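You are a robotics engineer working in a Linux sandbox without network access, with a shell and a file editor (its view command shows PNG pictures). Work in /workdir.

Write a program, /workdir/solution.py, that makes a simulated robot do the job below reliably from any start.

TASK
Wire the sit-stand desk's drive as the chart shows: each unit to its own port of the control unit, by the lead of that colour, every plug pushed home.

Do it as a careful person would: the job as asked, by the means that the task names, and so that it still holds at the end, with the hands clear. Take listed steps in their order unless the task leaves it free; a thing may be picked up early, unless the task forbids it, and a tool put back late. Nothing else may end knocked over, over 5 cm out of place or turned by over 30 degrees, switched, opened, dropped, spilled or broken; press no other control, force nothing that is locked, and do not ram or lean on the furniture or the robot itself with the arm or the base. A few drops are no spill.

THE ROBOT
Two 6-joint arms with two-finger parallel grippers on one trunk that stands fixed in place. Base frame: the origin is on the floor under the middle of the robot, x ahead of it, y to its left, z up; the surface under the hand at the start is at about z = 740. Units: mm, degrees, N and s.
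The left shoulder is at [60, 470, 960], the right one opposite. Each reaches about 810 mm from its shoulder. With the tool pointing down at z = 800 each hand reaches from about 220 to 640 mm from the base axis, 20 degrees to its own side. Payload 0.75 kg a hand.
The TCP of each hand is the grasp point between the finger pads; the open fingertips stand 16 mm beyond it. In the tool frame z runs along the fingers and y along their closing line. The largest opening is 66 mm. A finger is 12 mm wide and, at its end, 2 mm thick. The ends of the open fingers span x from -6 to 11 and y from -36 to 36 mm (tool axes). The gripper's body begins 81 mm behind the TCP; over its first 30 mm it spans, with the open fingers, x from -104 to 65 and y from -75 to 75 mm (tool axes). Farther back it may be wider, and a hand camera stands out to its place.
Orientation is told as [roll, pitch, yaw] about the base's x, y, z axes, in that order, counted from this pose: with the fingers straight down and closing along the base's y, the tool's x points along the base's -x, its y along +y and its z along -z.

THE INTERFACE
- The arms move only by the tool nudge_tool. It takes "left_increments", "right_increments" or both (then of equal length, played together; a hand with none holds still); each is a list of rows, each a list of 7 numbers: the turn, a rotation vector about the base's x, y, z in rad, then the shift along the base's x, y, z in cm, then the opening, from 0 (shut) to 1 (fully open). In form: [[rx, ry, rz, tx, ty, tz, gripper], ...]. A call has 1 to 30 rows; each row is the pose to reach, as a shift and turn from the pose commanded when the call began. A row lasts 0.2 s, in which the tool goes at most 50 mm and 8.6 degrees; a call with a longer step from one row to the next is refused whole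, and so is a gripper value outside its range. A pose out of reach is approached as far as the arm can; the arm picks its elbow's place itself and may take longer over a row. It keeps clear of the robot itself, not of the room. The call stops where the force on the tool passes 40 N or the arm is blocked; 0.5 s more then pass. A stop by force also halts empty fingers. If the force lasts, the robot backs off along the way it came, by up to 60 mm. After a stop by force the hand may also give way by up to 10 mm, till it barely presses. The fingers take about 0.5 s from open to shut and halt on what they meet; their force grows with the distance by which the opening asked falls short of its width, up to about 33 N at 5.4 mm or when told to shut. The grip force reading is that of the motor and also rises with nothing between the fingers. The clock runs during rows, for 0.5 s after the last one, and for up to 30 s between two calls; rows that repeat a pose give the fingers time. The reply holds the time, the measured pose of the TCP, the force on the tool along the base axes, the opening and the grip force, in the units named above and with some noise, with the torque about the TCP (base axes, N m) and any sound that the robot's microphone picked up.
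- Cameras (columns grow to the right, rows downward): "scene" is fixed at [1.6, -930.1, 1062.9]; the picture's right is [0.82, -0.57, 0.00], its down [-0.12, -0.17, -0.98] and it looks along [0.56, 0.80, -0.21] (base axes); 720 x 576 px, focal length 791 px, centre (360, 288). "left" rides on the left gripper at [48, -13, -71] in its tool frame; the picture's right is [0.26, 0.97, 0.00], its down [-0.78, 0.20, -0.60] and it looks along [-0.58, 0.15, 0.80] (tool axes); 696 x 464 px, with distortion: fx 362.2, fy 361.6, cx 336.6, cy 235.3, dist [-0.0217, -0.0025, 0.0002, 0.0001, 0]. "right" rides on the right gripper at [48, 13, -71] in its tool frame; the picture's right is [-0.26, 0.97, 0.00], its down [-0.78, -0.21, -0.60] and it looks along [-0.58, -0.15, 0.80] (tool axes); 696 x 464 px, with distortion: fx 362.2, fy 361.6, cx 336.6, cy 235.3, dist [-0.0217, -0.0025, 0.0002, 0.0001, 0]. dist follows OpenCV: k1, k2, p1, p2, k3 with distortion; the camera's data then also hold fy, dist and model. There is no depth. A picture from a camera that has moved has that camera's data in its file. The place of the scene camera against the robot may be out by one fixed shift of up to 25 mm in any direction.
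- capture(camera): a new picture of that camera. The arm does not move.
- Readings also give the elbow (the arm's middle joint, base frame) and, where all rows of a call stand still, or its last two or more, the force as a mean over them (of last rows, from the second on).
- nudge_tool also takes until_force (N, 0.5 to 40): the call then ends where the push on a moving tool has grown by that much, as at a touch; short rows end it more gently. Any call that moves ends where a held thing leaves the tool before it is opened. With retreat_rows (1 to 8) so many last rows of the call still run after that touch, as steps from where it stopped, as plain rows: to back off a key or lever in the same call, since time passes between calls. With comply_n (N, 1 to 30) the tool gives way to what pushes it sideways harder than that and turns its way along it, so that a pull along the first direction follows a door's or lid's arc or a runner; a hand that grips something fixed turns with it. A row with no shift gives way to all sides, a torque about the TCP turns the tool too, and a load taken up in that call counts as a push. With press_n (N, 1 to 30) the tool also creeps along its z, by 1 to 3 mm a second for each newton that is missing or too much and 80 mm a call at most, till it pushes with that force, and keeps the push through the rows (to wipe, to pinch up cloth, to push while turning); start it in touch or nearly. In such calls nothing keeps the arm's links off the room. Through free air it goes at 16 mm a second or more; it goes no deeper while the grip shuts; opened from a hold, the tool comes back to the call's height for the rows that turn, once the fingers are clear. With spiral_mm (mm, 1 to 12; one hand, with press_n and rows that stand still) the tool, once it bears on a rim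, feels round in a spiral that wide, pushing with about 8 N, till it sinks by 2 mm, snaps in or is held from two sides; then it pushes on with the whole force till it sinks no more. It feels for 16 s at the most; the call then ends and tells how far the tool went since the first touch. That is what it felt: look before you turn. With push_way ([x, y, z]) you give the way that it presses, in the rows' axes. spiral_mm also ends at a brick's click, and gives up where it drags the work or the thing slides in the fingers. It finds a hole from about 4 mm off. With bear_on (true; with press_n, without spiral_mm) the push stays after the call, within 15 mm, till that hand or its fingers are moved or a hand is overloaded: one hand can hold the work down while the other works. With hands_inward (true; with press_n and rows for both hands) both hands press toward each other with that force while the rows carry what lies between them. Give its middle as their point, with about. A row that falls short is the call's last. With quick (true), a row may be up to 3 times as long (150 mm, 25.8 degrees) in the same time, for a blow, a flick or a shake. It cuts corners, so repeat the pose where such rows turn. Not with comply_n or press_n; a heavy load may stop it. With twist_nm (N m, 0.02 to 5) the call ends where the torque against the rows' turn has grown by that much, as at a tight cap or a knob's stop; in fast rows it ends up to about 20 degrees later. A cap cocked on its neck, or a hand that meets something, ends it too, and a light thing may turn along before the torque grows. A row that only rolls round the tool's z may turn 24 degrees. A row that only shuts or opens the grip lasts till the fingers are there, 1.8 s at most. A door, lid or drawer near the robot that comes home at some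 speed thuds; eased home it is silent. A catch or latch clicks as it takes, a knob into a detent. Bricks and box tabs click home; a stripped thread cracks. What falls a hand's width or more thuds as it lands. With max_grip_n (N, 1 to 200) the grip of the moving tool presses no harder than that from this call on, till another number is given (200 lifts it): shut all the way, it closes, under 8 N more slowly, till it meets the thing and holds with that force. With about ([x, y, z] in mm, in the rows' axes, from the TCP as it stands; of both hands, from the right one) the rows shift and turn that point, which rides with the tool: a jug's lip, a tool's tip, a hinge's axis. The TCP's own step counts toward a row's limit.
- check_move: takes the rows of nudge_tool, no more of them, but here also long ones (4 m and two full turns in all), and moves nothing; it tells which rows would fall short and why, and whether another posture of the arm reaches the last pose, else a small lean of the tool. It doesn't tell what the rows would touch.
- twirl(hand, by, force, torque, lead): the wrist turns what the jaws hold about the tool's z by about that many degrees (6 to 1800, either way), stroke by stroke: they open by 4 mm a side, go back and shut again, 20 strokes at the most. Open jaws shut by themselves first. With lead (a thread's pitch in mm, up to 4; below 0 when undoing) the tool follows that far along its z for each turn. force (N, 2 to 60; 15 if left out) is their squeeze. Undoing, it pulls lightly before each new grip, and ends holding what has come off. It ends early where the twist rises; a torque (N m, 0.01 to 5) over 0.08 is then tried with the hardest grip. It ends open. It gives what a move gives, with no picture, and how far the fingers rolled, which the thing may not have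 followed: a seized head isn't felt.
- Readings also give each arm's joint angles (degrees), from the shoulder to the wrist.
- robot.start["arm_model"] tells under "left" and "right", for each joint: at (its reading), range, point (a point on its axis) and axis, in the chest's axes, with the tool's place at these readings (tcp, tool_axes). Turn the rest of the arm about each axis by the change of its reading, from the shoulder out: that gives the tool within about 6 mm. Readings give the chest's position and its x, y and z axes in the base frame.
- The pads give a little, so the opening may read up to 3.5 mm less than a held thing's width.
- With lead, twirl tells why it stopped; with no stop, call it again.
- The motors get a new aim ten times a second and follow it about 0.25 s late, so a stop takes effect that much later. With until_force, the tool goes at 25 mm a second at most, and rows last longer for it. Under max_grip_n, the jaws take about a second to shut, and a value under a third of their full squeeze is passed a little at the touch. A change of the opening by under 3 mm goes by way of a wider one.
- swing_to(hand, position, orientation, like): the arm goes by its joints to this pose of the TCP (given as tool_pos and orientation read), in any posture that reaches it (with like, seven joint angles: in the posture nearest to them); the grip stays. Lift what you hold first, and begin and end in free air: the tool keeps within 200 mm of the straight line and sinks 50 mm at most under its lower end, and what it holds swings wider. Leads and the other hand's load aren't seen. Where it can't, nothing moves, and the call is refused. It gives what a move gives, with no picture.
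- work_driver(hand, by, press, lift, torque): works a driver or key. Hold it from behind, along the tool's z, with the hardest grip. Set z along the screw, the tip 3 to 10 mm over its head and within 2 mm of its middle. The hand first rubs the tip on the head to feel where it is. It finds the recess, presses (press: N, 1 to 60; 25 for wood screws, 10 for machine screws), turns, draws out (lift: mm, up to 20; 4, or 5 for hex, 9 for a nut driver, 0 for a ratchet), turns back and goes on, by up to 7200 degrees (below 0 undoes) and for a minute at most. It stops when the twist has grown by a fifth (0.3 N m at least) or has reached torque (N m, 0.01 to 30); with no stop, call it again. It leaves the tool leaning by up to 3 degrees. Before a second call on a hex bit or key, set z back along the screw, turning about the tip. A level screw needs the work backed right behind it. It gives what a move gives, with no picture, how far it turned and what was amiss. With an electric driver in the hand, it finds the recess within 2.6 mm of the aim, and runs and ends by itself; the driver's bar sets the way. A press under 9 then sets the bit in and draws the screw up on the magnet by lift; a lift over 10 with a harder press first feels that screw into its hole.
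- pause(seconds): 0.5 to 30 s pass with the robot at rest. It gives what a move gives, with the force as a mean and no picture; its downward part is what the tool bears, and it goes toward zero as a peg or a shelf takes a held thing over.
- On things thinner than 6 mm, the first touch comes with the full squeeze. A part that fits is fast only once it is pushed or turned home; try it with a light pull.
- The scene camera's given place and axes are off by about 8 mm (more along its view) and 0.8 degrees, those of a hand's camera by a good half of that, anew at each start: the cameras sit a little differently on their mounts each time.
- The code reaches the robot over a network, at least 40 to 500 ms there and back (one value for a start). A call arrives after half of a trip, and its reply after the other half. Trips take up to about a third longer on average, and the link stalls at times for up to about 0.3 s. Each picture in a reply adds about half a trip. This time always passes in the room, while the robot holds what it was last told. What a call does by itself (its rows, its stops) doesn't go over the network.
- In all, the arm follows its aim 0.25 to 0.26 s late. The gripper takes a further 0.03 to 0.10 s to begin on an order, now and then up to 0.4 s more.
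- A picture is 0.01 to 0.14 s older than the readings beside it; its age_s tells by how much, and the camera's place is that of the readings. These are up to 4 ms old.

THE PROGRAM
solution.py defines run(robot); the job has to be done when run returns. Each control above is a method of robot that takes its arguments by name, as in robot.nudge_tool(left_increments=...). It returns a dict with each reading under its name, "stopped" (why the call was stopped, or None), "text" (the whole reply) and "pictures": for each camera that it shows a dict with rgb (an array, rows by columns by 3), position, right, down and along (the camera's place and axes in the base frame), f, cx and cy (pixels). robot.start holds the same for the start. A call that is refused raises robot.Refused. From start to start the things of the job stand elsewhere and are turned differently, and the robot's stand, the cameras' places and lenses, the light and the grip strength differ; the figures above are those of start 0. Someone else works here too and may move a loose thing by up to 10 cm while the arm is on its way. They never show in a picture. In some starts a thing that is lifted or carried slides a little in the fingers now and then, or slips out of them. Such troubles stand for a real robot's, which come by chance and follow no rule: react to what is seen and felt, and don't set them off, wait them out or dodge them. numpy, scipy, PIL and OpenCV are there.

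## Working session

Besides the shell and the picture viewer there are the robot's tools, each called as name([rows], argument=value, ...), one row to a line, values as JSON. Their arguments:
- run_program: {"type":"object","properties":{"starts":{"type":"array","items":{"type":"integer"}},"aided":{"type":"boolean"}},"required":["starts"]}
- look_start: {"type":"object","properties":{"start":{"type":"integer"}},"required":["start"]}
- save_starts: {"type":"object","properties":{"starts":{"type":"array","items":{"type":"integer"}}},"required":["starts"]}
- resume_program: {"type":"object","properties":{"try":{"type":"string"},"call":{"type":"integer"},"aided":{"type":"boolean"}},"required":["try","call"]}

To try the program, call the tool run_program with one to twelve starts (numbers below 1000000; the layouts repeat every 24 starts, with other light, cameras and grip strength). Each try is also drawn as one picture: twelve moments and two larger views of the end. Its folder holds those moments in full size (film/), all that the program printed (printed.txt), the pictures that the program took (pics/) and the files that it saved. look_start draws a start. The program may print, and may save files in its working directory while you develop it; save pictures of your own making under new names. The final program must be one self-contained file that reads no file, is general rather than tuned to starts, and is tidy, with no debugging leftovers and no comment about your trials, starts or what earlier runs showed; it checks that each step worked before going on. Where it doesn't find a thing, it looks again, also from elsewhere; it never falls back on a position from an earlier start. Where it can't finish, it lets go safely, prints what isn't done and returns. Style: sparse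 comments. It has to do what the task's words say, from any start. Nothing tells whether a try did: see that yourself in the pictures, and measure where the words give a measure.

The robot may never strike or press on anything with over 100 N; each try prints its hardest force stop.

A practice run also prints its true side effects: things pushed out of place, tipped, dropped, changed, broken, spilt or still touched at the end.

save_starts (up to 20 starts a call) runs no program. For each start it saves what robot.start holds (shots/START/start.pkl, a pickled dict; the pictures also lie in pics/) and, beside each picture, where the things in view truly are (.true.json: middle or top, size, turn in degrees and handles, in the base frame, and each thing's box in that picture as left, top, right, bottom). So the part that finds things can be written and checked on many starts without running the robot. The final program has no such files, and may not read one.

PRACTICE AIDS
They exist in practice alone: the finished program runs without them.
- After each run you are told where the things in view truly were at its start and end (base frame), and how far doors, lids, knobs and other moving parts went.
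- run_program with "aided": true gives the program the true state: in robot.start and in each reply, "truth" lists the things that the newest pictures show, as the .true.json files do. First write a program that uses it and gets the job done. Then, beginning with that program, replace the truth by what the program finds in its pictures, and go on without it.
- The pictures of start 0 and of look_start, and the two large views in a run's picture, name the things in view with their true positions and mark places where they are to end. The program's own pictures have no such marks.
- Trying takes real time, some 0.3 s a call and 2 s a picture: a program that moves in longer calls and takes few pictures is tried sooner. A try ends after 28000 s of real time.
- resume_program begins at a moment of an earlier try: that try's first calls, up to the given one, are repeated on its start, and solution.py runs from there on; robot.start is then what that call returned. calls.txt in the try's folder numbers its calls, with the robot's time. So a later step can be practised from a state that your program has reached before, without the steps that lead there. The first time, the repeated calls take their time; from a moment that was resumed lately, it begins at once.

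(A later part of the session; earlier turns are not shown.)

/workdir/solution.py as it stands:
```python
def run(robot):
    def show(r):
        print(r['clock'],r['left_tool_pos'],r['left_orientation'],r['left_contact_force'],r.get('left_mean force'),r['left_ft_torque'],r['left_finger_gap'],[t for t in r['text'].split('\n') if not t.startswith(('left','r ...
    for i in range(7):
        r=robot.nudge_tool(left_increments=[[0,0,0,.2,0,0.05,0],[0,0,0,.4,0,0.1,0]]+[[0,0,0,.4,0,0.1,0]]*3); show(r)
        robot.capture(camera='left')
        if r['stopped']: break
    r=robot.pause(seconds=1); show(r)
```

```bash
cd /workdir && ls -la . src dev runs && wc -l src/* && cat build.sh && cat src/p1_geometry.py
```

```text
.:
total 44
drwxr-xr-x  9 agent agent 4096 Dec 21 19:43 .
drwxr-xr-x 22 root  root  4096 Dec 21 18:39 ..
drwxr-xr-x  2 agent agent 4096 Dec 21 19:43 __pycache__
-rwxr-xr-x  1 agent agent  162 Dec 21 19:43 build.sh
drwxr-xr-x  2 agent agent 4096 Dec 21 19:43 dev
drwxr-xr-x  2 agent agent 4096 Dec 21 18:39 pics
drwxr-xr-x  7 agent agent 4096 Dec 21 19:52 runs
drwxr-xr-x 26 agent agent 4096 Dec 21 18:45 shots
-rw-r--r--  1 agent agent  525 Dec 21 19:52 solution.py
drwxr-xr-x  2 agent agent 4096 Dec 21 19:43 src
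drwxr-xr-x  3 agent agent 4096 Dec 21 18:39 start0

dev:
total 96
drwxr-xr-x 2 agent agent 4096 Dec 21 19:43 .
drwxr-xr-x 9 agent agent 4096 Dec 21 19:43 ..
-rw-r--r-- 1 agent agent 6615 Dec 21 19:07 ba0.py
-rw-r--r-- 1 agent agent 2879 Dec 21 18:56 ba1.py
-rw-r--r-- 1 agent agent 2023 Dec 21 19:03 ba2.py
-rw-r--r-- 1 agent agent 1604 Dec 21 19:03 ba3.py
-rw-r--r-- 1 agent agent 1357 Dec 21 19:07 ba4.py
-rw-r--r-- 1 agent agent 1687 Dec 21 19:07 ba5.py
-rw-r--r-- 1 agent agent 1300 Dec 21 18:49 base0.py
-rw-r--r-- 1 agent agent 1594 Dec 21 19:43 debug_tail.py
-rw-r--r-- 1 agent agent 1854 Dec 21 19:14 fing.py
-rw-r--r-- 1 agent agent 1841 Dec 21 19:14 fing2.py
-rw-r--r-- 1 agent agent 3551 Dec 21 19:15 fing3.py
-rw-r--r-- 1 agent agent 1049 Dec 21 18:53 geo0.py
-rw-r--r-- 1 agent agent 2422 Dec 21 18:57 kin0.py
-rw-r--r-- 1 agent agent 2218 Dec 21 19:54 lib.py
-rw-r--r-- 1 agent agent  804 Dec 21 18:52 mont.py
-rw-r--r-- 1 agent agent  687 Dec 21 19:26 t_board.py
-rw-r--r-- 1 agent agent 1468 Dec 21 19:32 t_dims.py
-rw-r--r-- 1 agent agent 2870 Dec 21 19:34 t_dims2.py
-rw-r--r-- 1 agent agent 1252 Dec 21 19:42 t_est.py
-rw-r--r-- 1 agent agent  847 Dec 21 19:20 t_fing.py
-rw-r--r-- 1 agent agent  789 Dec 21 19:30 t_plug.py

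runs:
total 28
drwxr-xr-x 7 agent agent 4096 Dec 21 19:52 .
drwxr-xr-x 9 agent agent 4096 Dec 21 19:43 ..
drwxr-xr-x 4 agent agent 4096 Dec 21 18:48 003_start0
drwxr-xr-x 4 agent agent 4096 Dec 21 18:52 004_start0
drwxr-xr-x 4 agent agent 4096 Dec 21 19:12 005_start0
drwxr-xr-x 4 agent agent 4096 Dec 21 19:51 006_start2
drwxr-xr-x 4 agent agent 4096 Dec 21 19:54 007_start2

src:
total 60
drwxr-xr-x 2 agent agent  4096 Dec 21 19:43 .
drwxr-xr-x 9 agent agent  4096 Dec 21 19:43 ..
-rw-r--r-- 1 agent agent 11315 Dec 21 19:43 p1_geometry.py
-rw-r--r-- 1 agent agent 16384 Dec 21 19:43 p2_vision.py
-rw-r--r-- 1 agent agent  6976 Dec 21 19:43 p3_model.py
-rw-r--r-- 1 agent agent  6257 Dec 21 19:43 p4_arm.py
-rw-r--r-- 1 agent agent  7126 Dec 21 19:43 p5_job.py
  269 src/p1_geometry.py
  322 src/p2_vision.py
  159 src/p3_model.py
  125 src/p4_arm.py
  161 src/p5_job.py
 1036 total
#!/bin/sh
cd /workdir
cat src/p*.py > solution.py
[ "$1" = final ] || cat dev/debug_tail.py >> solution.py
python3 -m py_compile solution.py && wc -l solution.py
"""Wires the sit-stand desk's drive: six leads, twelve plugs.

Places are kept in the frame of the board that carries the units: its origin is on the table
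under the middle of the control unit's front, x runs into the units, y to the left, z up.
Poses are 4 x 4 matrices in mm; a twist is a shift in mm and a rotation vector in degrees.
"""
import cv2
import numpy as np
from scipy.spatial.transform import Rotation

DOWN = np.diag([-1.0, 1.0, -1.0])
SOCKET_Z, TABLE_Z = 42.0, -1.2

# name: middle y, half width, top z, depth, shade
UNITS = {
    "control unit": (0, 124.8, 59.7, 109.4, "dark"),
    "left column": (390, 47.5, 82.1, 99.7, "pale"),
    "power supply": (280, 32.0, 57.5, 124.7, "dark"),
    "bump sensor": (190, 25.0, 58.2, 59.2, "yellow"),
    "charge pad": (-190, 31.1, 58.0, 79.7, "pale"),
    "keypad": (-280, 28.9, 57.4, 129.1, "dark"),
    "right column": (-390, 47.5, 82.1, 99.7, "pale"),
}

# unit, colour of its lead, port of the control unit, y of that port
CHART = [
    ("left column", "black", "M1", 60),
    ("power supply", "red", "DC", 100),
    ("bump sensor", "yellow", "SENSE", 20),
    ("charge pad", "white", "USB", -20),
    ("keypad", "blue", "KEYS", -100),
    ("right column", "black", "M2", -60),
]

# colour: body (length, width, height), tip (length, width, height), half size of the socket's rim
PLUGS = {
    "black": ((28, 20, 16), (11, 13.8, 9.6), (7.92, 5.63)),
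    "red": ((28, 17, 13), (9, 5.5, 5.5), (3.43, 3.43)),
    "yellow": ((28, 17, 13), (11.5, 11.3, 7.6), (6.9, 4.95)),
    "blue": ((28, 17, 13), (11.5, 11.3, 7.6), (6.9, 4.95)),
    "white": ((28, 17, 13), (11, 11.5, 4.5), (7.01, 3.22)),
}
BOOT = (11.0, 4.4, 2.8)
MIDDLE = np.array([-14.0, 0.0, 0.0])


def pose(place=(0, 0, 0), axes=np.eye(3)):
    axes = np.asarray(axes, float)
    out = np.zeros(np.broadcast_shapes(axes.shape[:-2], np.shape(place)[:-1]) + (4, 4))
    out[..., :3, :3], out[..., :3, 3], out[..., 3, 3] = axes, place, 1
    return out


def euler(roll=0.0, pitch=0.0, yaw=0.0):
    return Rotation.from_euler("xyz", [roll, pitch, yaw], degrees=True).as_matrix()


def angles(at):
    return Rotation.from_matrix(at[:3, :3]).as_euler("xyz", degrees=True)


def inv(at):
    back = np.swapaxes(at[..., :3, :3], -1, -2)
    return pose(-(back @ at[..., :3, 3:])[..., 0], back)


def exp(twist):
    twist = np.asarray(twist, float)
    turn = Rotation.from_rotvec(np.radians(twist[..., 3:]).reshape(-1, 3)).as_matrix()
    return pose(twist[..., :3], turn.reshape(twist.shape[:-1] + (3, 3)))


def log(at):
    turn = Rotation.from_matrix(at[..., :3, :3].reshape(-1, 3, 3)).as_rotvec(degrees=True)
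    return np.concatenate([at[..., :3, 3], turn.reshape(at.shape[:-2] + (3,))], -1)


def adjoint(at):
    axes, (x, y, z) = at[:3, :3], np.radians(at[:3, 3])
    lever = np.array([[0, -z, y], [z, 0, -x], [-y, x, 0]])
    return np.block([[axes, lever @ axes], [np.zeros((3, 3)), axes]])


def apply(at, points):
    return np.asarray(points, float) @ np.swapaxes(at[..., :3, :3], -1, -2) + (
        at[..., None, :3, 3] if at.ndim > 2 else at[:3, 3])


def shifted(at, x=0.0, y=0.0, z=0.0):
    return pose((x, y, z)) @ at


def blend(a, b, share):
    turn = Rotation.from_matrix(b[:3, :3] @ a[:3, :3].T).as_rotvec()
    return pose(a[:3, 3] + share * (b[:3, 3] - a[:3, 3]), Rotation.from_rotvec(share * turn).as_matrix() @ a[:3, :3])


def apart(a, b):
    twist = log(inv(a) @ b)
    return np.linalg.norm(twist[:3]), np.linalg.norm(twist[3:])


def middle(plug):
    return apply(plug, MIDDLE)


def unit(v):
    return v / (np.linalg.norm(v, axis=-1, keepdims=True) + 1e-9)


def spread(*sigmas):
    return np.diag(np.square(np.array(sigmas, float)))


def corners(low, high):
    return np.array([(x, y, z) for x in (low[0], high[0]) for y in (low[1], high[1]) for z in (low[2], high[2])], float)


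STEP, RIM, OUTLINE = 0, 1, 2


class Shape:
    """Sample points on the edges of rounded boxes, rods and drawn lines."""

    def __init__(self):
        self.rows, self.solids = np.zeros((0, 16)), np.zeros((0, 2, 3))

    def add(self, points, along, u=(0, 0, 0), v=(0, 0, 0), radius=0.0, side=0, kind=STEP, weight=1.0):
        rows = np.zeros((len(points), 16))
        rows[:, :3], rows[:, 3:6], rows[:, 6:9], rows[:, 9:12] = points, along, u, v
        rows[:, 12], rows[:, 13:] = radius, (side, kind, weight)
        self.rows = np.vstack([self.rows, rows])

    def solid(self, low, high, inset):
        self.solids = np.concatenate([self.solids, [[np.add(low, inset), np.subtract(high, inset)]]])

    def line(self, a, b, count, **how):
        a, b = np.array(a, float), np.array(b, float)
        self.add(a + (np.arange(count)[:, None] + 0.5) / count * (b - a), unit(b - a), **how)

    def box(self, low, high, radius, counts, **how):
        inner, axes = np.array([np.add(low, radius), np.subtract(high, radius)], float), np.eye(3)
        for k, i, j in ((0, 1, 2), (1, 0, 2), (2, 0, 1)):
            for si, sj in ((0, 0), (0, 1), (1, 0), (1, 1)):
                ends = inner.copy()
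                ends[:, i], ends[:, j] = inner[si, i], inner[sj, j]
                self.line(*ends, counts[k], u=axes[i] * (2 * si - 1), v=axes[j] * (2 * sj - 1), radius=radius, **how)
        self.solid(low, high, 0.5 * radius + 0.05)

    def rod(self, x0, x1, r0, r1, count, **how):
        radius = r0 + (np.arange(count) + 0.5) / count * (r1 - r0)
        for side in (-1, 1):
            self.line((x0, 0, 0), (x1, 0, 0), count, radius=radius, side=side, **how)

    def edges(self, eye):
        """What shows from the eye: points, directions, outward normals, kinds, weights, row numbers."""
        base, along, u, v = (self.rows[:, k:k + 3] for k in (0, 3, 6, 9))
        radius, side, kind, weight = self.rows[:, 12:].T
        sight = eye - base
        a, b = (sight * u).sum(1), (sight * v).sum(1)
        rounded = np.abs(v).sum(1) > 0
        crease = rounded & (a > 0) & (b > 0)
        out = unit(np.where(crease[:, None], u + v, np.abs(b)[:, None] * u + np.abs(a)[:, None] * v))
        out = np.where(side[:, None] != 0, side[:, None] * unit(np.cross(along, sight)), out)
        points = base + radius[:, None] * out
        ray = eye - points
        ray[np.abs(ray) < 1e-9] = 1e-9
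        hits = (self.solids[None] - points[:, None, None]) / ray[:, None, None]
        enter, leave = hits.min(2).max(2), hits.max(2).min(2)
        hidden = ((enter < leave) & (leave > 0) & (enter < 1)).any(1) | (rounded & (a < 0) & (b < 0))
        keep = np.nonzero(~hidden)[0]
        kind, weight = np.where(crease, STEP, kind), np.where(crease, 0.15, 1) * weight
        return points[keep], along[keep], out[keep], kind[keep], weight[keep], keep


def sockets():
    """Every socket: its name, its y, the colour of its lead and the unit that has it."""
    for name, colour, port, y in CHART:
        yield port, y, colour, "control unit"
        yield name, UNITS[name][0], colour, name


def board_shape():
    shape = Shape()
    shape.solid((-2, -460, -5), (120, 460, 12), 0.6)
    shape.line((-2.0, -457, 0.8), (-2.0, 457, 0.8), 180)
    shape.line((-2.1, -457, 10.6), (-2.1, 457, 10.6), 180, weight=0.2)
    for y in (-459.5, 459.5):
        shape.line((2, y, 11.8), (110, y, 11.8), 20, weight=0.5)
    for y, half, top, depth, _ in UNITS.values():
        counts = [int(size / 4) - 1 for size in (depth, 2 * half, top - 12)]
        shape.box((0, y - half, 12), (depth, y + half, top), 3.3, counts)
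    for _, y, colour, owner in sockets():
        dark = UNITS[owner][4] == "dark"
        w, h = np.array(PLUGS[colour][2]) - (0 if dark else 0.43)
        how = dict(kind=RIM if dark else STEP, weight=2.0)
        if colour == "red":
            c, s = np.cos(np.arange(16) * np.pi / 8), np.sin(np.arange(16) * np.pi / 8)
            shape.add(np.c_[0 * c, y + w * c, SOCKET_Z + w * s], np.c_[0 * c, -s, c], **how)
            continue
        for k in (-1, 1):
            shape.line((0, y - w + 1, SOCKET_Z + k * h), (0, y + w - 1, SOCKET_Z + k * h), 6, **how)
            shape.line((0, y + k * w, SOCKET_Z - h + 1), (0, y + k * w, SOCKET_Z + h - 1), 4, **how)
    return shape


def board_patches():
    """Points on the faces of the board and units, with the faces' normals and shades."""
    found = []

    def face(origin, a, b, normal, shade):
        i, j = np.meshgrid(*[(np.arange(n) + 0.5) / n for n in (max(1, round(np.linalg.norm(e) / 9)) for e in (a, b))])
        found.extend((origin + s * np.array(a) + t * np.array(b), normal, shade) for s, t in zip(i.ravel(), j.ravel()))

    face((-2, -460, 0), (0, 920, 0), (0, 0, 12), (-1, 0, 0), "wood")
    sides = sorted([-460, 460] + [y + k * half for y, half, *_ in UNITS.values() for k in (-1, 1)])
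    for low, high in zip(sides[::2], sides[1::2]):
        face((0, low, 12), (0, high - low, 0), (36, 0, 0), (0, 0, 1), "wood")
    face((-22, -480, 0), (0, 960, 0), (18, 0, 0), (0, 0, 1), "pale")
    for y, half, top, depth, shade in UNITS.values():
        face((0, y - half, 12), (0, 2 * half, 0), (0, 0, top - 12), (-1, 0, 0), shade)
        face((0, y - half, top), (0, 2 * half, 0), (54, 0, 0), (0, 0, 1), shade)
    return [np.array(column) for column in zip(*found)]


def plug_shape(colour):
    """The plug's frame: origin in the middle of the body's front, x along the tip, z up."""
    (length, width, height), (tip, tip_w, tip_h), _ = PLUGS[colour]
    shape = Shape()
    shape.box((-length, -width / 2, -height / 2), (0, width / 2, height / 2), 1.8, (12, 10, 6), kind=OUTLINE)
    shape.rod(-length - BOOT[0], -length, BOOT[2], BOOT[1], 6, kind=OUTLINE, weight=0.6)
    shape.solid((-length - 25, -3.6, -3.6), (-length, 3.6, 3.6), 0)
    shape.rows = shape.rows[~((shape.rows[:, 13] == 0) & (shape.rows[:, 0] < -length))]
    if colour == "red":
        shape.rod(0, tip - 2, tip_w / 2, tip_w / 2, 4, weight=0.4)
    else:
        shape.box((-1, -tip_w / 2, -tip_h / 2), (tip, tip_w / 2, tip_h / 2), 0.4, (5, 6, 3), weight=0.5)
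    return shape


def plug_hull(colour):
    (length, width, height), (tip, tip_w, tip_h), _ = PLUGS[colour]
    return [corners((-length, -width / 2, -height / 2), (0, width / 2, height / 2)),
            corners((0, -tip_w / 2, -tip_h / 2), (tip, tip_w / 2, tip_h / 2)),
            corners((-length - 25, -4, -4), (-length, 4, 4))]


# Outline of a finger in tool axes, y counted from its pad: back edge, end, front edge.
FINGER = np.array([(17.2, 15.6, -20), (9.8, 1.4, 14.8), (11.6, 0.1, 13.5), (0.6, 0.0, 13.0), (-12.2, 3.4, -25)])
FINGERTIP = np.array([6.0, 0.0, 14.0])


def finger_shape(gap):
    shape = Shape()
    for side in (-1, 1):
        p = (FINGER + (0, gap / 2, 0)) * (1, side, 1)
        for a, b, count in ((p[0], p[1], 30), (p[2], p[3], 10), (p[3], p[4], 40)):
            shape.line(a + 0.05 * (b - a), b - 0.05 * (b - a), count, side=side, kind=OUTLINE)
    return shape


def finger_hulls(gap):
    blade = np.vstack([FINGER, [(20, 21, -33), (-24, 6.5, -60), (-10, 30, -60), (18, 5, -33)]])
    knuckle = corners((-10, 7, -62), (14, 30, -34)).tolist() + corners((14, 7, -62), (27, 30, -41)).tolist()
    return [(np.array(part) + (0, gap / 2, 0)) * (1, side, 1) for side in (-1, 1) for part in (blade, knuckle)]


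BOARD, PATCHES = board_shape(), board_patches()
PLUG_SHAPES = {colour: plug_shape(colour) for colour in PLUGS}
```

```bash
cd /workdir && cat src/p2_vision.py
```

```text
# How each colour stands out from the table, as weights on the square roots of red, green and blue.
TINTS = {
    "black": (-0.6, -0.6, -0.6),
    "white": (1.6, 1.6, 1.6),
    "red": (2.6, -2.6, 0.0),
    "yellow": (1.0, 1.0, -2.0),
    "blue": (-2.6, 0.0, 2.6),
}
RANDOM = np.random.default_rng(0)


def ramp(x, low, high):
    return np.clip((x - low) / (high - low), 0, 1)


def hues(tone):
    """How well each pixel matches each lead's colour, from 0 to 1."""
    grey = tone.mean(-1) + 1e-3
    a, b = (tone[..., 0] - tone[..., 1]) / grey, (tone[..., 1] - tone[..., 2]) / grey
    plain = 1 - ramp(np.hypot(a, b), 0.1, 0.2)
    return {
        "red": ramp(a - b, 0.12, 0.32),
        "yellow": ramp(b - 1.5 * a, 0.1, 0.25),
        "blue": ramp(-b, 0.08, 0.2),
        "black": plain * (1 - ramp(grey, 0.66, 0.8)),
        "white": plain * ramp(grey, 1.01, 1.07),
    }


class Picture:
    def __init__(self, shot):
        self.rgb = np.asarray(shot["rgb"])
        self.size = np.array(self.rgb.shape[1::-1])
        self.focal = np.array([shot["f"], shot.get("fy", shot["f"])])
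        self.centre = np.array([shot["cx"], shot["cy"]])
        self.dist = np.array(shot.get("dist", np.zeros(5)), float)
        axes = Rotation.from_matrix(np.array([shot["right"], shot["down"], shot["along"]], float).T).as_matrix()
        self.read = pose(shot["position"], axes)
        self.covered = np.zeros(self.rgb.shape[:2], np.uint8)
        self.camera = None
        self.balance(np.percentile(self.rgb[:120].reshape(-1, 3), 70, axis=0))

    def balance(self, table):
        self.tone = cv2.GaussianBlur(np.sqrt(self.rgb / table).astype(np.float32), (0, 0), 0.7)

    def project(self, points):
        xy = points[..., :2] / np.maximum(points[..., 2:], 5)
        x, y = xy[..., 0], xy[..., 1]
        k1, k2, p1, p2, k3 = self.dist
        r = np.minimum(x * x + y * y, 2.5)
        scale = 1 + r * (k1 + r * (k2 + r * k3))
        bent = np.stack([x * scale + 2 * p1 * x * y + p2 * (r + 2 * x * x),
                         y * scale + p1 * (r + 2 * y * y) + 2 * p2 * x * y], -1)
        return bent * self.focal + self.centre

    def sample(self, image, uv):
        flat = uv.reshape(-1, uv.shape[-2], 2).astype(np.float32)
        got = cv2.remap(image, flat, None, cv2.INTER_LINEAR, borderMode=cv2.BORDER_REPLICATE)
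        return got.reshape(uv.shape[:-1] + image.shape[2:])

    def shows(self, uv, covered=None):
        inside = ((uv > 2) & (uv < self.size - 3)).all(-1)
        u, v = np.moveaxis(np.clip(uv, 0, self.size - 1).astype(int), -1, 0)
        return inside & ((self.covered if covered is None else covered)[v, u] == 0)

    def silhouette(self, at, hulls, margin):
        mask = np.zeros_like(self.covered)
        for hull in hulls:
            points = apply(at, hull)
            if (points[:, 2] > 10).any():
                outline = cv2.convexHull(np.clip(self.project(points), -4000, 4000).astype(np.int32))
                cv2.fillConvexPoly(mask, outline, 1)
        kernel = cv2.getStructuringElement(cv2.MORPH_ELLIPSE, (2 * abs(margin) + 1,) * 2)
        return (cv2.dilate if margin > 0 else cv2.erode)(mask, kernel)

    def tint(self, colour):
        return self.tone @ np.array(TINTS[colour], np.float32)

    def shades(self):
        red, green, blue = np.moveaxis(self.tone, -1, 0)
        light = green + 0.02
        warm = (red - blue) / light
        plain = 1 - ramp(np.abs(warm), 0.1, 0.2)
        return {
            "wood": ramp(warm, 0.12, 0.22) * (1 - ramp(warm, 0.5, 0.62)) * ramp(light, 0.35, 0.5),
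            "yellow": ramp(warm, 0.5, 0.62) * ramp(light, 0.45, 0.6) * (1 - ramp(red / light, 1.3, 1.45)),
            "dark": 1 - ramp(light, 0.58, 0.72),
            "pale": plain * ramp(light, 0.58, 0.72),
        }


class Fit:
    """A shape's pose in the camera's frame, fitted to the edges in one picture."""

    def __init__(self, picture, shape, prior, cov, colour=None, covered=None, farthest=520):
        self.picture, self.shape, self.prior, self.cov = picture, shape, prior, cov
        self.colour, self.covered, self.farthest = colour, covered, farthest
        self.at, self.info, self.pull = prior, np.zeros((6, 6)), np.zeros(6)
        self.share, self.count, self.score = 0.0, 0, 0.0

    def visible(self):
        points, along, out, kind, weight, rows = self.shape.edges(inv(self.at)[:3, 3])
        seen = apply(self.at, points)
        uv = self.picture.project(seen)
        ok = self.picture.shows(uv, self.covered) & (seen[:, 2] > 25) & (np.linalg.norm(seen, axis=1) < self.farthest)
        run = unit(self.picture.project(apply(self.at, points + 0.2 * along)) - uv)
        normal = run[:, ::-1] * (-1, 1)
        outward = ((self.picture.project(apply(self.at, points + 0.2 * out)) - uv) * normal).sum(1)
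        normal *= np.where(outward < 0, -1, 1)[:, None]
        return [x[ok] for x in (points, uv, run, normal, kind, weight, rows)]

    def search(self, score, levels, count=500, cov=None):
        """Narrowing random search; score(poses, level) rates many poses at once."""
        root = np.linalg.cholesky(self.cov if cov is None else cov)
        start, best = self.at, np.zeros((1, 6))
        for n, level in enumerate(levels):
            if n == 0:
                trials = RANDOM.normal(size=(3 * count, 6))
            else:
                scatter = np.linalg.cholesky(np.cov(best.T) * 0.3 + np.eye(6) * (0.3 * 0.6 ** n) ** 2)
                trials = best[RANDOM.integers(len(best), size=count)] + RANDOM.normal(size=(count, 6)) @ scatter.T
            trials = np.vstack([best, trials])
            rating = score(start @ exp(trials @ root.T), level) - 0.003 * (trials ** 2).sum(1)
            order = np.argsort(-rating)[:20]
            best, self.score = trials[order], rating[order[0]]
        self.at = start @ exp(root @ best[0])
        return self

    def search_outline(self, levels, count=400, cov=None, cap=0.35):
        points, _, _, normal, kind, weight, _ = self.visible()
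        points, normal, weight = (x[kind == OUTLINE] for x in (points, normal, weight))
        if len(points) < 10:
            return self
        tint = self.picture.tint(self.colour)
        blurred = {level: cv2.GaussianBlur(tint, (0, 0), 0.5 * level) for level in set(levels)}

        def score(poses, level):
            uv = self.picture.project(apply(poses, points))
            inner, outer = (self.picture.sample(blurred[level], uv + k * level * normal) for k in (-1, 1))
            rise = np.tanh((inner - outer) / cap) * self.picture.shows(uv, self.covered)
            return rise @ weight / weight.sum()

        return self.search(score, levels, count, cov)

    def search_steps(self, levels, count=300, cov=None):
        points, _, _, normal, kind, weight, _ = self.visible()
        chosen = RANDOM.permutation(np.nonzero((kind == STEP) & (weight > 0.4))[0])[:260]
        if len(chosen) < 10:
            return self
        points, normal = points[chosen], normal[chosen]
        blurred = {level: cv2.GaussianBlur(self.picture.tone, (0, 0), 0.5 * level) for level in set(levels)}

        def score(poses, level):
            uv = self.picture.project(apply(poses, points))
            inner, outer = (self.picture.sample(blurred[level], uv + k * level * normal) for k in (-0.7, 0.7))
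            rise = np.tanh(np.linalg.norm(inner - outer, axis=-1) / 0.25)
            return 3 * np.where(self.picture.shows(uv, self.covered), rise, 0.3).mean(1)

        return self.search(score, levels, count, cov)

    def match(self, reach):
        points, uv, run, normal, kind, weight, rows = self.visible()
        if len(points) == 0:
            return points, uv, normal, weight, rows
        steps = np.arange(-reach - 2, reach + 2.1, 0.5)
        line = uv[:, None] + steps[:, None] * normal[:, None]
        tone = sum(self.picture.sample(self.picture.tone, line + k * run[:, None]) for k in (-1.3, 0, 1.3)) / 3
        change = tone[:, 2:-6] - tone[:, 6:-2]
        strength = np.linalg.norm(change, axis=2)
        if self.colour:
            signed = change @ unit(np.array(TINTS[self.colour]))
            strength = np.where(kind[:, None] == OUTLINE, np.maximum(signed, 0.4 * strength), strength)
        before, after = tone[:, :-8], tone[:, 8:]
        ridge = 3 * (tone[:, 4:-4] - 0.5 * np.maximum(before, after) - 0.25 * (before + after)).mean(2)
        strength, steps = np.where(kind[:, None] == RIM, ridge, strength), steps[4:-4]
        left, mid, right = strength[:, :-2], strength[:, 1:-1], strength[:, 2:]
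        peaks = np.where((mid >= left) & (mid > right), np.maximum(mid, 0), 0)
        k = np.argmax(np.sqrt(peaks) * np.exp(-0.5 * (steps[1:-1] / (0.9 * reach)) ** 2), axis=1)
        left, mid, right, peak = (x[np.arange(len(k)), k] for x in (left, mid, right, peaks))
        offset = steps[k + 1] + 0.25 * np.clip((left - right) / np.minimum(left - 2 * mid + right, -1e-6), -2, 2)
        return points, uv + offset[:, None] * normal, normal, weight * ramp(peak, 0.015, 0.07), rows

    def refine(self, reaches):
        stiff = np.linalg.inv(self.cov)
        nudges = exp(0.01 * np.eye(6))
        for reach in reaches:
            points, target, normal, weight, self.rows = self.match(reach)
            self.count = len(points)
            if self.count < 8:
                self.share = 0.0
                break
            for _ in range(3):
                uv = self.picture.project(apply(self.at, points))
                slope = ((self.picture.project(apply(self.at @ nudges, points)) - uv) * normal).sum(2).T / 0.01
                self.miss = ((target - uv) * normal).sum(1)
                trust = weight / (1 + (self.miss / max(0.3 * reach, 0.7)) ** 2) * min(1, 3 / reach)
                trust *= min(1, 100 / (trust.sum() + 1e-6))
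                self.info = slope.T @ (slope * trust[:, None])
                pull = slope.T @ (trust * self.miss)
                step = np.linalg.solve(self.info + stiff, pull + stiff @ log(inv(self.at) @ self.prior))
                self.at, self.pull = self.at @ exp(step), pull - self.info @ step
            self.good = (np.abs(self.miss) < 1.0) & (weight > 0)
            full = self.shape.rows[self.rows, 15]
            self.share = float((np.minimum(weight / 0.15, full) * self.good).sum() / full.sum())
        return self

    def strain(self):
        """How far the fit has left its prior, in standard deviations."""
        away = log(inv(self.prior) @ self.at)
        return float(np.sqrt(away @ np.linalg.solve(self.cov, away)))

    def search_board(self, levels=(12, 9, 6, 4, 3, 2), count=900):
        points, _, shade = PATCHES
        picture, maps = self.picture, self.picture.shades()
        near = np.linalg.norm(apply(self.at, points), axis=1) < self.farthest + 100
        chosen = RANDOM.permutation(np.nonzero(near)[0])[:420]
        worth = {"wood": 1.0, "yellow": 2.0, "dark": 1.0, "pale": 0.5}

        def score(poses, level):
            total = 0
            for name, image in maps.items():
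                part = points[chosen[shade[chosen] == name]]
                if len(part):
                    votes = np.where(picture.covered, 0, 2 * image - 1).astype(np.float32)
                    votes = np.pad(cv2.GaussianBlur(votes, (0, 0), 0.6 * level), 1)
                    total = total + worth[name] * picture.sample(votes, picture.project(apply(poses, part)) + 1).sum(1)
            return 3 * total / len(chosen)

        return self.search(score, levels, count) if len(chosen) > 20 else self


def fit_board(picture, prior, cov, lost=False):
    """The board in the camera's frame, searched for the more widely the worse the fit is."""
    best = Fit(picture, BOARD, prior, cov).refine((8, 6, 4, 3, 2, 2))
    for attempt in range(8 if lost else 2):
        if best.share > (0.84 if lost else 0.72) and not (lost and attempt == 0):
            break
        fit = Fit(picture, BOARD, prior, cov, farthest=620 if lost else 520)
        if lost and attempt % 4 == 0:
            fit.search_board(count=600)
        elif attempt:
            fit.at = best.at
        points = fit.visible()[0]
        if len(points) < 30:
            continue
        centre = np.median(points, axis=0)
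        about, sight = adjoint(pose(centre)), np.r_[12 * unit(centre - inv(fit.at)[:3, 3]), 0, 0, 0]
        near = about @ spread(4, 4, 4, 2, 4, 1.5) @ about.T + np.outer(sight, sight)
        fit.search_steps((6, 5, 4, 3, 2, 2), cov=near if lost else np.linalg.inv(np.linalg.inv(near) + np.linalg.inv(4 * cov)))
        best = max(best, fit.refine((3, 3, 2, 2)), key=lambda f: f.share * min(f.count, 400))
    return best


def lying(colour, x, y, yaw):
    return pose((x, y, TABLE_Z + PLUGS[colour][0][2] / 2), euler(yaw=yaw))


def fit_plug(picture, colour, prior, cov, levels=(6, 4, 3, 2), covered=None):
    """A plug in the camera's frame. Its cov counts from the middle of its body."""
    about = adjoint(pose(MIDDLE))
    fit = Fit(picture, PLUG_SHAPES[colour], prior, about @ cov @ about.T, colour, covered)
    return fit.search_outline(levels, count=250).refine((3, 2, 2))


class Plan:
    """The table in front of the board as seen from above, one cell a millimetre."""

    ORIGIN, SHAPE = np.array([-300, -640]), (298, 1280)

    def __init__(self, picture):
        self.picture = picture
        cells = np.moveaxis(np.indices(self.SHAPE), 0, -1) + self.ORIGIN
        seen = apply(inv(picture.camera), np.dstack([cells, np.full(self.SHAPE, 8.0)]))
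        uv = picture.project(seen)
        self.seen = picture.shows(uv) & (seen[..., 2] > 30) & (np.linalg.norm(seen, axis=2) < 470)
        bare = self.seen & (cells[..., 0] > -260) & (np.abs(cells[..., 1]) < 520)
        if bare.sum() > 500:
            picture.balance(np.percentile(picture.sample(picture.rgb, uv)[bare], 60, axis=0))
        tone = picture.sample(picture.tone, uv)
        grey = np.where(self.seen, np.clip(150 * tone.mean(2), 0, 255), 150).astype(np.uint8)
        filled = cv2.morphologyEx(cv2.medianBlur(grey, 5), cv2.MORPH_CLOSE, np.ones((21, 21), np.uint8))
        tone /= np.clip(cv2.medianBlur(filled, 61) / 150, 0.72, 1.2)[..., None]
        self.hues = {colour: (match * self.seen).astype(np.float32) for colour, match in hues(tone).items()}

    def guesses(self, colour):
        """Likely places of plugs: thick spots of that colour, with the best fitting heading."""
        match = self.hues[colour]
        thick = cv2.distanceTransform((cv2.medianBlur(match, 3) > 0.5).astype(np.uint8), cv2.DIST_L2, 5)
        votes = np.pad((2 * match - 1) * self.seen, 60).astype(np.float32)
        half = PLUGS[colour][0][1] / 2
        x, y = np.mgrid[-42:43, -42:43]
        for _ in range(10):
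            i, j = np.unravel_index(np.argmax(thick), thick.shape)
            if thick[i, j] < 5:
                return
            cv2.circle(thick, (int(j), int(i)), 17, 0, -1)
            found = []
            for yaw in range(-180, 180, 12):
                c, s = np.cos(np.radians(yaw)), np.sin(np.radians(yaw))
                along, across = c * x + s * y, np.abs(c * y - s * x)
                body = (np.abs(along) < 14) & (across < half)
                tail = (along < -14) & (along > -38) & (across < 2.5)
                ring = (along > -36) & (along < 26) & (across < half + 8) & ~body & ~((along < 0) & (across < 6))
                model = body / body.sum() + 0.4 * tail / tail.sum() - ring / ring.sum()
                rating = cv2.matchTemplate(votes[i + 6:i + 115, j + 6:j + 115], model.astype(np.float32), cv2.TM_CCORR)
                di, dj = np.unravel_index(np.argmax(rating), rating.shape)
                place = self.ORIGIN + (i + di - 12, j + dj - 12) - MIDDLE[0] * np.array([c, s])
                found.append((rating[di, dj] + 0.08 * c, *place, yaw))
            rating, *where = max(found)
            if rating > 1.0:
                yield rating, lying(colour, *where)

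    def plugs(self, colour):
        picture, found = self.picture, []
        for rating, guess in self.guesses(colour):
            fit = fit_plug(picture, colour, inv(picture.camera) @ guess, spread(3, 3, 1, 3, 3, 7))
            at = picture.camera @ fit.at
            if fit.count > 40 and all(np.linalg.norm(middle(at) - middle(other)) > 12 for other, *_ in found):
                found.append((at, fit, rating))
        return found
```

```bash
cd /workdir && cat src/p3_model.py src/p4_arm.py
```

```text
JOINTS = [0, 1, 3, 4, 5, 6]
SIDES = ("left", "right")


def read_tool(reply, side):
    return pose(reply[side + "_tool_pos"], euler(*reply[side + "_orientation"]) @ DOWN)


class Chain:
    """An arm's kinematics as its readings tell them."""

    def __init__(self, model, chest):
        self.rest, self.limits = np.array(model["at"])[JOINTS], np.array(model["range"])[JOINTS]
        self.points, self.axes = np.array(model["point"])[JOINTS] + chest, unit(np.array(model["axis"])[JOINTS])
        self.tool = pose(np.add(model["tcp"], chest), Rotation.from_matrix(np.transpose(model["tool_axes"])).as_matrix())

    def links(self, q):
        turns = Rotation.from_rotvec(self.axes * np.radians(q - self.rest)[:, None]).as_matrix()
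        axes, points, turned, moved = np.zeros((6, 3)), np.zeros((6, 3)), np.eye(3), np.zeros(3)
        for k, turn in enumerate(turns):
            axes[k], points[k] = turned @ self.axes[k], turned @ self.points[k] + moved
            turned = turned @ turn
            moved = points[k] - turned @ self.points[k]
        return pose(moved, turned) @ self.tool, points, axes

    def forward(self, q):
        return self.links(q)[0]

    def slope(self, q):
        """The tool's twist, in its own axes, for a degree of each joint."""
        at, points, axes = self.links(q)
        return np.hstack([np.radians(np.cross(axes, at[:3, 3] - points)) @ at[:3, :3], axes @ at[:3, :3]]).T

    def load(self, q):
        """Rough torque of gravity on each joint, N m."""
        at, points, axes = self.links(q)
        masses = np.array([(points[1] + points[2]) / 2, (points[2] + points[4]) / 2, apply(at, (10, 0, -120))])
        lever = np.array([(masses[k:] - point).sum(0) for point, k in zip(points, (0, 0, 1, 2, 2, 2))])
        return (np.cross(lever, (0, 0, -0.0085)) * axes).sum(1)

    def solve(self, goal, q, forward=None):
        """Joint angles near q for a tool pose, or None."""
        for _ in range(30):
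            miss = log(inv((forward or self.forward)(q)) @ goal)
            if np.abs(miss).max() < 0.005:
                return q
            slope = self.slope(q)
            step = np.linalg.solve(slope.T @ slope + 1e-4 * np.eye(6), slope.T @ miss)
            q = q + step * min(1, 20 / np.abs(step).max())
        return None

    def sharpen(self, at, q):
        """Joint readings are coarse; the tool's pose tells them more finely."""
        weight, fine = np.diag([44, 44, 44, 200, 200, 200]), q
        for _ in range(3):
            slope = self.slope(fine)
            pull = slope.T @ weight @ log(inv(self.forward(fine)) @ at) + 10 * (q - fine)
            fine = fine + np.linalg.solve(slope.T @ weight @ slope + 10 * np.eye(6), pull)
        return fine

    def stretch(self, q):
        points = self.links(q)[1]
        return np.linalg.norm(points[4] - points[1])


class Belief:
    """Kalman filter for the board's place and for how the arms and cameras differ from their readings.

    For each arm it holds joint offsets, joint flex under gravity, a passing error of the joints
    and the camera's mounting error.
    """

    OFFSET, FLEX, PLAY, MOUNT = (np.arange(6) + 6 * k for k in range(4))
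    PLAY_SIGMA = np.array([0.08, 0.08, 0.08, 0.2, 0.2, 0.2])

    def __init__(self, start):
        self.chains = {s: Chain(start["arm_model"][s], np.array(start["chest position"])) for s in SIDES}
        self.given = {s: inv(read_tool(start, s)) @ Picture(start["pictures"][s]).read for s in SIDES}
        self.board, self.placed = pose((500, 0, 740)), False
        self.first, self.last = dict(left=6, right=30), {}
        arm = [1.5, 1.5, 2, 3.5, 3.5, 3.5] + [0.3, 0.3, 0.4, 1, 1, 1] + list(self.PLAY_SIGMA) + [3, 3, 4, 1, 1, 1]
        self.x, self.cov = np.zeros(54), spread(50, 130, 3, 0.2, 0.2, 4, *arm, *arm)

    def base(self, x=None):
        return self.board @ exp((self.x if x is None else x)[:6])

    def tool(self, side, q, x=None):
        """Where the tool truly is, on the board."""
        chain, own = self.chains[side], (self.x if x is None else x)[self.first[side]:]
        true = q + own[self.OFFSET] + own[self.FLEX] * chain.load(q) + own[self.PLAY]
        return inv(self.base(x)) @ chain.forward(true)

    def mount(self, side, x=None):
        return self.given[side] @ exp((self.x if x is None else x)[self.first[side] + self.MOUNT])

    def camera(self, side, q, x=None):
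        return self.tool(side, q, x) @ self.mount(side, x)

    def joints(self, side, goal, near):
        return self.chains[side].solve(goal, near, lambda q: self.tool(side, q))

    def travel(self, side, q):
        keep = np.exp(-np.abs(q - self.last.get(side, q)).sum() / 25 - 0.02)
        play, self.last[side] = self.first[side] + self.PLAY, q
        self.x[play] *= keep
        self.cov[play] *= keep
        self.cov[:, play] *= keep
        self.cov[play, play] += (1 - keep ** 2) * self.PLAY_SIGMA ** 2

    def linear(self, view, x):
        at = view(x)
        return at, log(inv(at) @ np.array([view(x + 0.01 * e) for e in np.eye(len(x))])).T / 0.01

    def expect(self, view):
        at, slope = self.linear(view, self.x)
        return at, slope @ self.cov @ slope.T

    def absorb(self, view, fit, floor=np.zeros((6, 6))):
        x = self.x
        for _ in range(3):
            at, slope = self.linear(view, x)
            away = log(inv(fit.at) @ at) + slope @ (self.x - x)
            gain = self.cov @ slope.T @ np.linalg.inv(np.eye(6) + fit.info @ (slope @ self.cov @ slope.T + floor))
            x, before = self.x + gain @ (fit.pull - fit.info @ away), x
            if np.abs(x - before).max() < 0.5:
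                break
        cov = self.cov - gain @ fit.info @ slope @ self.cov
        self.x, self.cov = x, (cov + cov.T) / 2

    def see_fingers(self, side, picture, gap):
        def view(x):
            return inv(self.mount(side, x))

        at, cov = self.expect(view)
        floor = spread(0.3, 0.3, 0.3, 0.3, 0.3, 0.3)
        fit = Fit(picture, finger_shape(gap), at, cov + floor, "black")
        fit.search_outline((12, 8, 6, 4, 3, 2), cap=0.15).refine((4, 3, 2, 2))
        if fit.share > 0.7:
            self.absorb(view, fit, floor)
        return fit.share > 0.7

    def see_board(self, side, q, picture):
        def view(x):
            return inv(self.camera(side, q, x))

        self.travel(side, q)
        at, cov = self.expect(view)
        about = adjoint(inv(at) @ inv(self.mount(side)))
        fit = fit_board(picture, at, 2 * cov + about @ spread(0.5, 0.5, 0.5, 0.2, 0.2, 0.2) @ about.T, not self.placed)
        good = fit.share > 0.75 and fit.count > 250 if not self.placed else fit.share > 0.55 and fit.count > 15
        if good and not self.placed:
            found = picture.read @ fit.at
            self.board, self.placed = pose((*found[:2, 3], 741)), True
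        if good:
            self.absorb(view, fit)
        picture.camera = self.camera(side, q)
        return fit if good else None


class Setback(Exception):
    """A step didn't work and may be tried again."""


class Arm:
    """Moves one arm by true poses on the board, making up for sag and friction in its joints."""

    DRAG = np.array([0.24, 0.9, 0.5, 0.17, 0.3, 0.2])

    def __init__(self, robot, belief, side):
        self.robot, self.belief, self.side, self.chain = robot, belief, side, belief.chains[side]
        self.sign = 1 if side == "left" else -1
        self.take(robot.start)
        self.aim, self.opening = read_tool(robot.start, side), 66.0
        # For each joint: by how much the command must lead it at rest (sag) and to move it (drag).
        self.lead = np.c_[np.zeros(6), self.DRAG]
        self.doubt = np.array([spread(1.0, 0.35 * drag) for drag in self.DRAG])
        self.finger_views = 0

    def take(self, reply):
        self.reply, self.gap = reply, reply[self.side + "_finger_gap"]
        self.q = self.chain.sharpen(read_tool(reply, self.side), np.array(reply[self.side + "_joint angles"])[JOINTS])

    @property
    def tool(self):
        return self.belief.tool(self.side, self.q)

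    def send(self, commands, openings, **options):
        """Plays joint commands; tells whether they ran to their end."""
        poses, last = [], self.aim
        for command, opening in zip(commands, openings):
            goal = self.chain.forward(command)
            distance, angle = apart(last, goal)
            parts = int(max(distance / 48, angle / 8.3)) + 1
            poses += [(blend(last, goal, (k + 1) / parts), opening) for k in range(parts)]
            last = goal
        for first in range(0, len(poses), 30):
            rows = [[*Rotation.from_matrix(at[:3, :3] @ self.aim[:3, :3].T).as_rotvec(),
                     *(at[:3, 3] - self.aim[:3, 3]) / 10, opening / 66] for at, opening in poses[first:first + 30]]
            self.take(self.robot.nudge_tool(**{self.side + "_increments": np.array(rows).tolist()}, **options))
            self.aim, self.opening = poses[first:first + 30][-1]
            if self.reply["stopped"] or "out of reach" in self.reply["text"]:
                self.aim = read_tool(self.reply, self.side)
                self.doubt[:, 0, 0] += 1.0
                return False
        return True

    def route(self, goals, pace):
        path, at = [self.q], self.tool
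        for n, goal in enumerate(goals):
            distance, angle = apart(at, goal)
            steps = int(max(distance / pace, angle / 6)) + 1
            shares = list(np.arange(1, steps + 1) / steps)
            if n == len(goals) - 1 and distance > 4:
                shares.insert(-1, 1 - 0.25 / steps)
            for share in shares:
                q = self.belief.joints(self.side, blend(at, goal, share), path[-1])
                if q is None or self.chain.stretch(q) > 603 or (np.abs(q[3:]) > (172, 120, 172)).any():
                    raise Setback("out of reach")
                path.append(q)
            at = goal

    def move(self, *goals, opening=None, pace=35, free=True):
        """Straight lines through the goals. At the end the command eases, so that no joint creeps on."""
        path = self.route(goals, pace)
        way, run, commands = np.zeros(6), np.zeros(6), []
        for before, q in zip(path, path[1:]):
            step = q - before
            turned = (np.abs(step) > 0.02 / len(path)) & (np.sign(step) != way)
            way, run = np.where(turned, np.sign(step), way), np.where(turned, 0, run) + np.abs(step)
            commands.append(q + self.lead[:, 0] + way * self.lead[:, 1])
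        commands += [commands[-1]] * 2 + [path[-1] + self.lead[:, 0]]
        self.doubt[:, 0, 0] += (0.006 * np.abs(path[-1] - path[0]).sum() + 0.015) ** 2
        self.doubt[:, 1, 1] += ((0.001 * np.abs(path[-1] - path[0]).sum() + 0.01) * self.DRAG) ** 2
        if not self.send(commands, [self.opening if opening is None else opening] * len(commands)):
            raise Setback(self.reply["stopped"] or "out of reach")
        if free:
            self.learn(path, way, run, commands[-2:])

    def learn(self, path, way, run, ends):
        direct = run > np.abs(np.diff(path, axis=0)).sum(0) - 0.05
        for k, moved in enumerate(self.q - path[0]):
            if not direct[k]:
                side, extra, noise = way[k] * (run[k] > 0.8), 0.0, 0.1
            elif abs(moved) > 0.05:
                side, extra, noise = np.sign(moved), 0.0, 0.04
            else:
                side, extra, noise = way[k] * (run[k] > 0.08), 0.06, 0.04
            if side:
                slope = np.array([1.0, side])
                lead = side * (max(side * end[k] for end in ends) + extra) - self.q[k]
                gain = self.doubt[k] @ slope / (slope @ self.doubt[k] @ slope + noise ** 2)
                self.lead[k] += gain * (lead - slope @ self.lead[k])
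                self.doubt[k] -= np.outer(gain, slope @ self.doubt[k])
        self.lead[:, 1] = np.clip(self.lead[:, 1], 0.2 * self.DRAG, 3 * self.DRAG)

    def settle(self, goal, within, tries=4, **how):
        for _ in range(tries):
            self.move(goal, **how)
            distance, angle = apart(self.tool, goal)
            if distance < within and angle < max(0.5, within):
                break

    def grip(self, opening):
        hold = self.chain.solve(self.aim, self.q)
        self.send([hold] * 3, [opening] * 3)

    def look(self, held=None):
        """A picture with the camera's true place; held is a (colour, pose in the tool) to leave out."""
        picture = Picture(self.robot.capture(camera=self.side)["pictures"][self.side])
        self.q = self.chain.sharpen(picture.read @ inv(self.belief.given[self.side]), self.q)
        return self.study(picture, held)

    def study(self, picture, held=None):
        if self.gap > 60 and self.finger_views < 3:
            self.finger_views += self.belief.see_fingers(self.side, picture, self.gap)
        tool = inv(self.belief.mount(self.side))
        picture.covered = picture.silhouette(tool, finger_hulls(self.gap), 4)
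        if held:
            picture.covered |= picture.silhouette(tool @ held[1], plug_hull(held[0]), 5)
        picture.board = self.belief.see_board(self.side, self.q, picture)
        return picture
```

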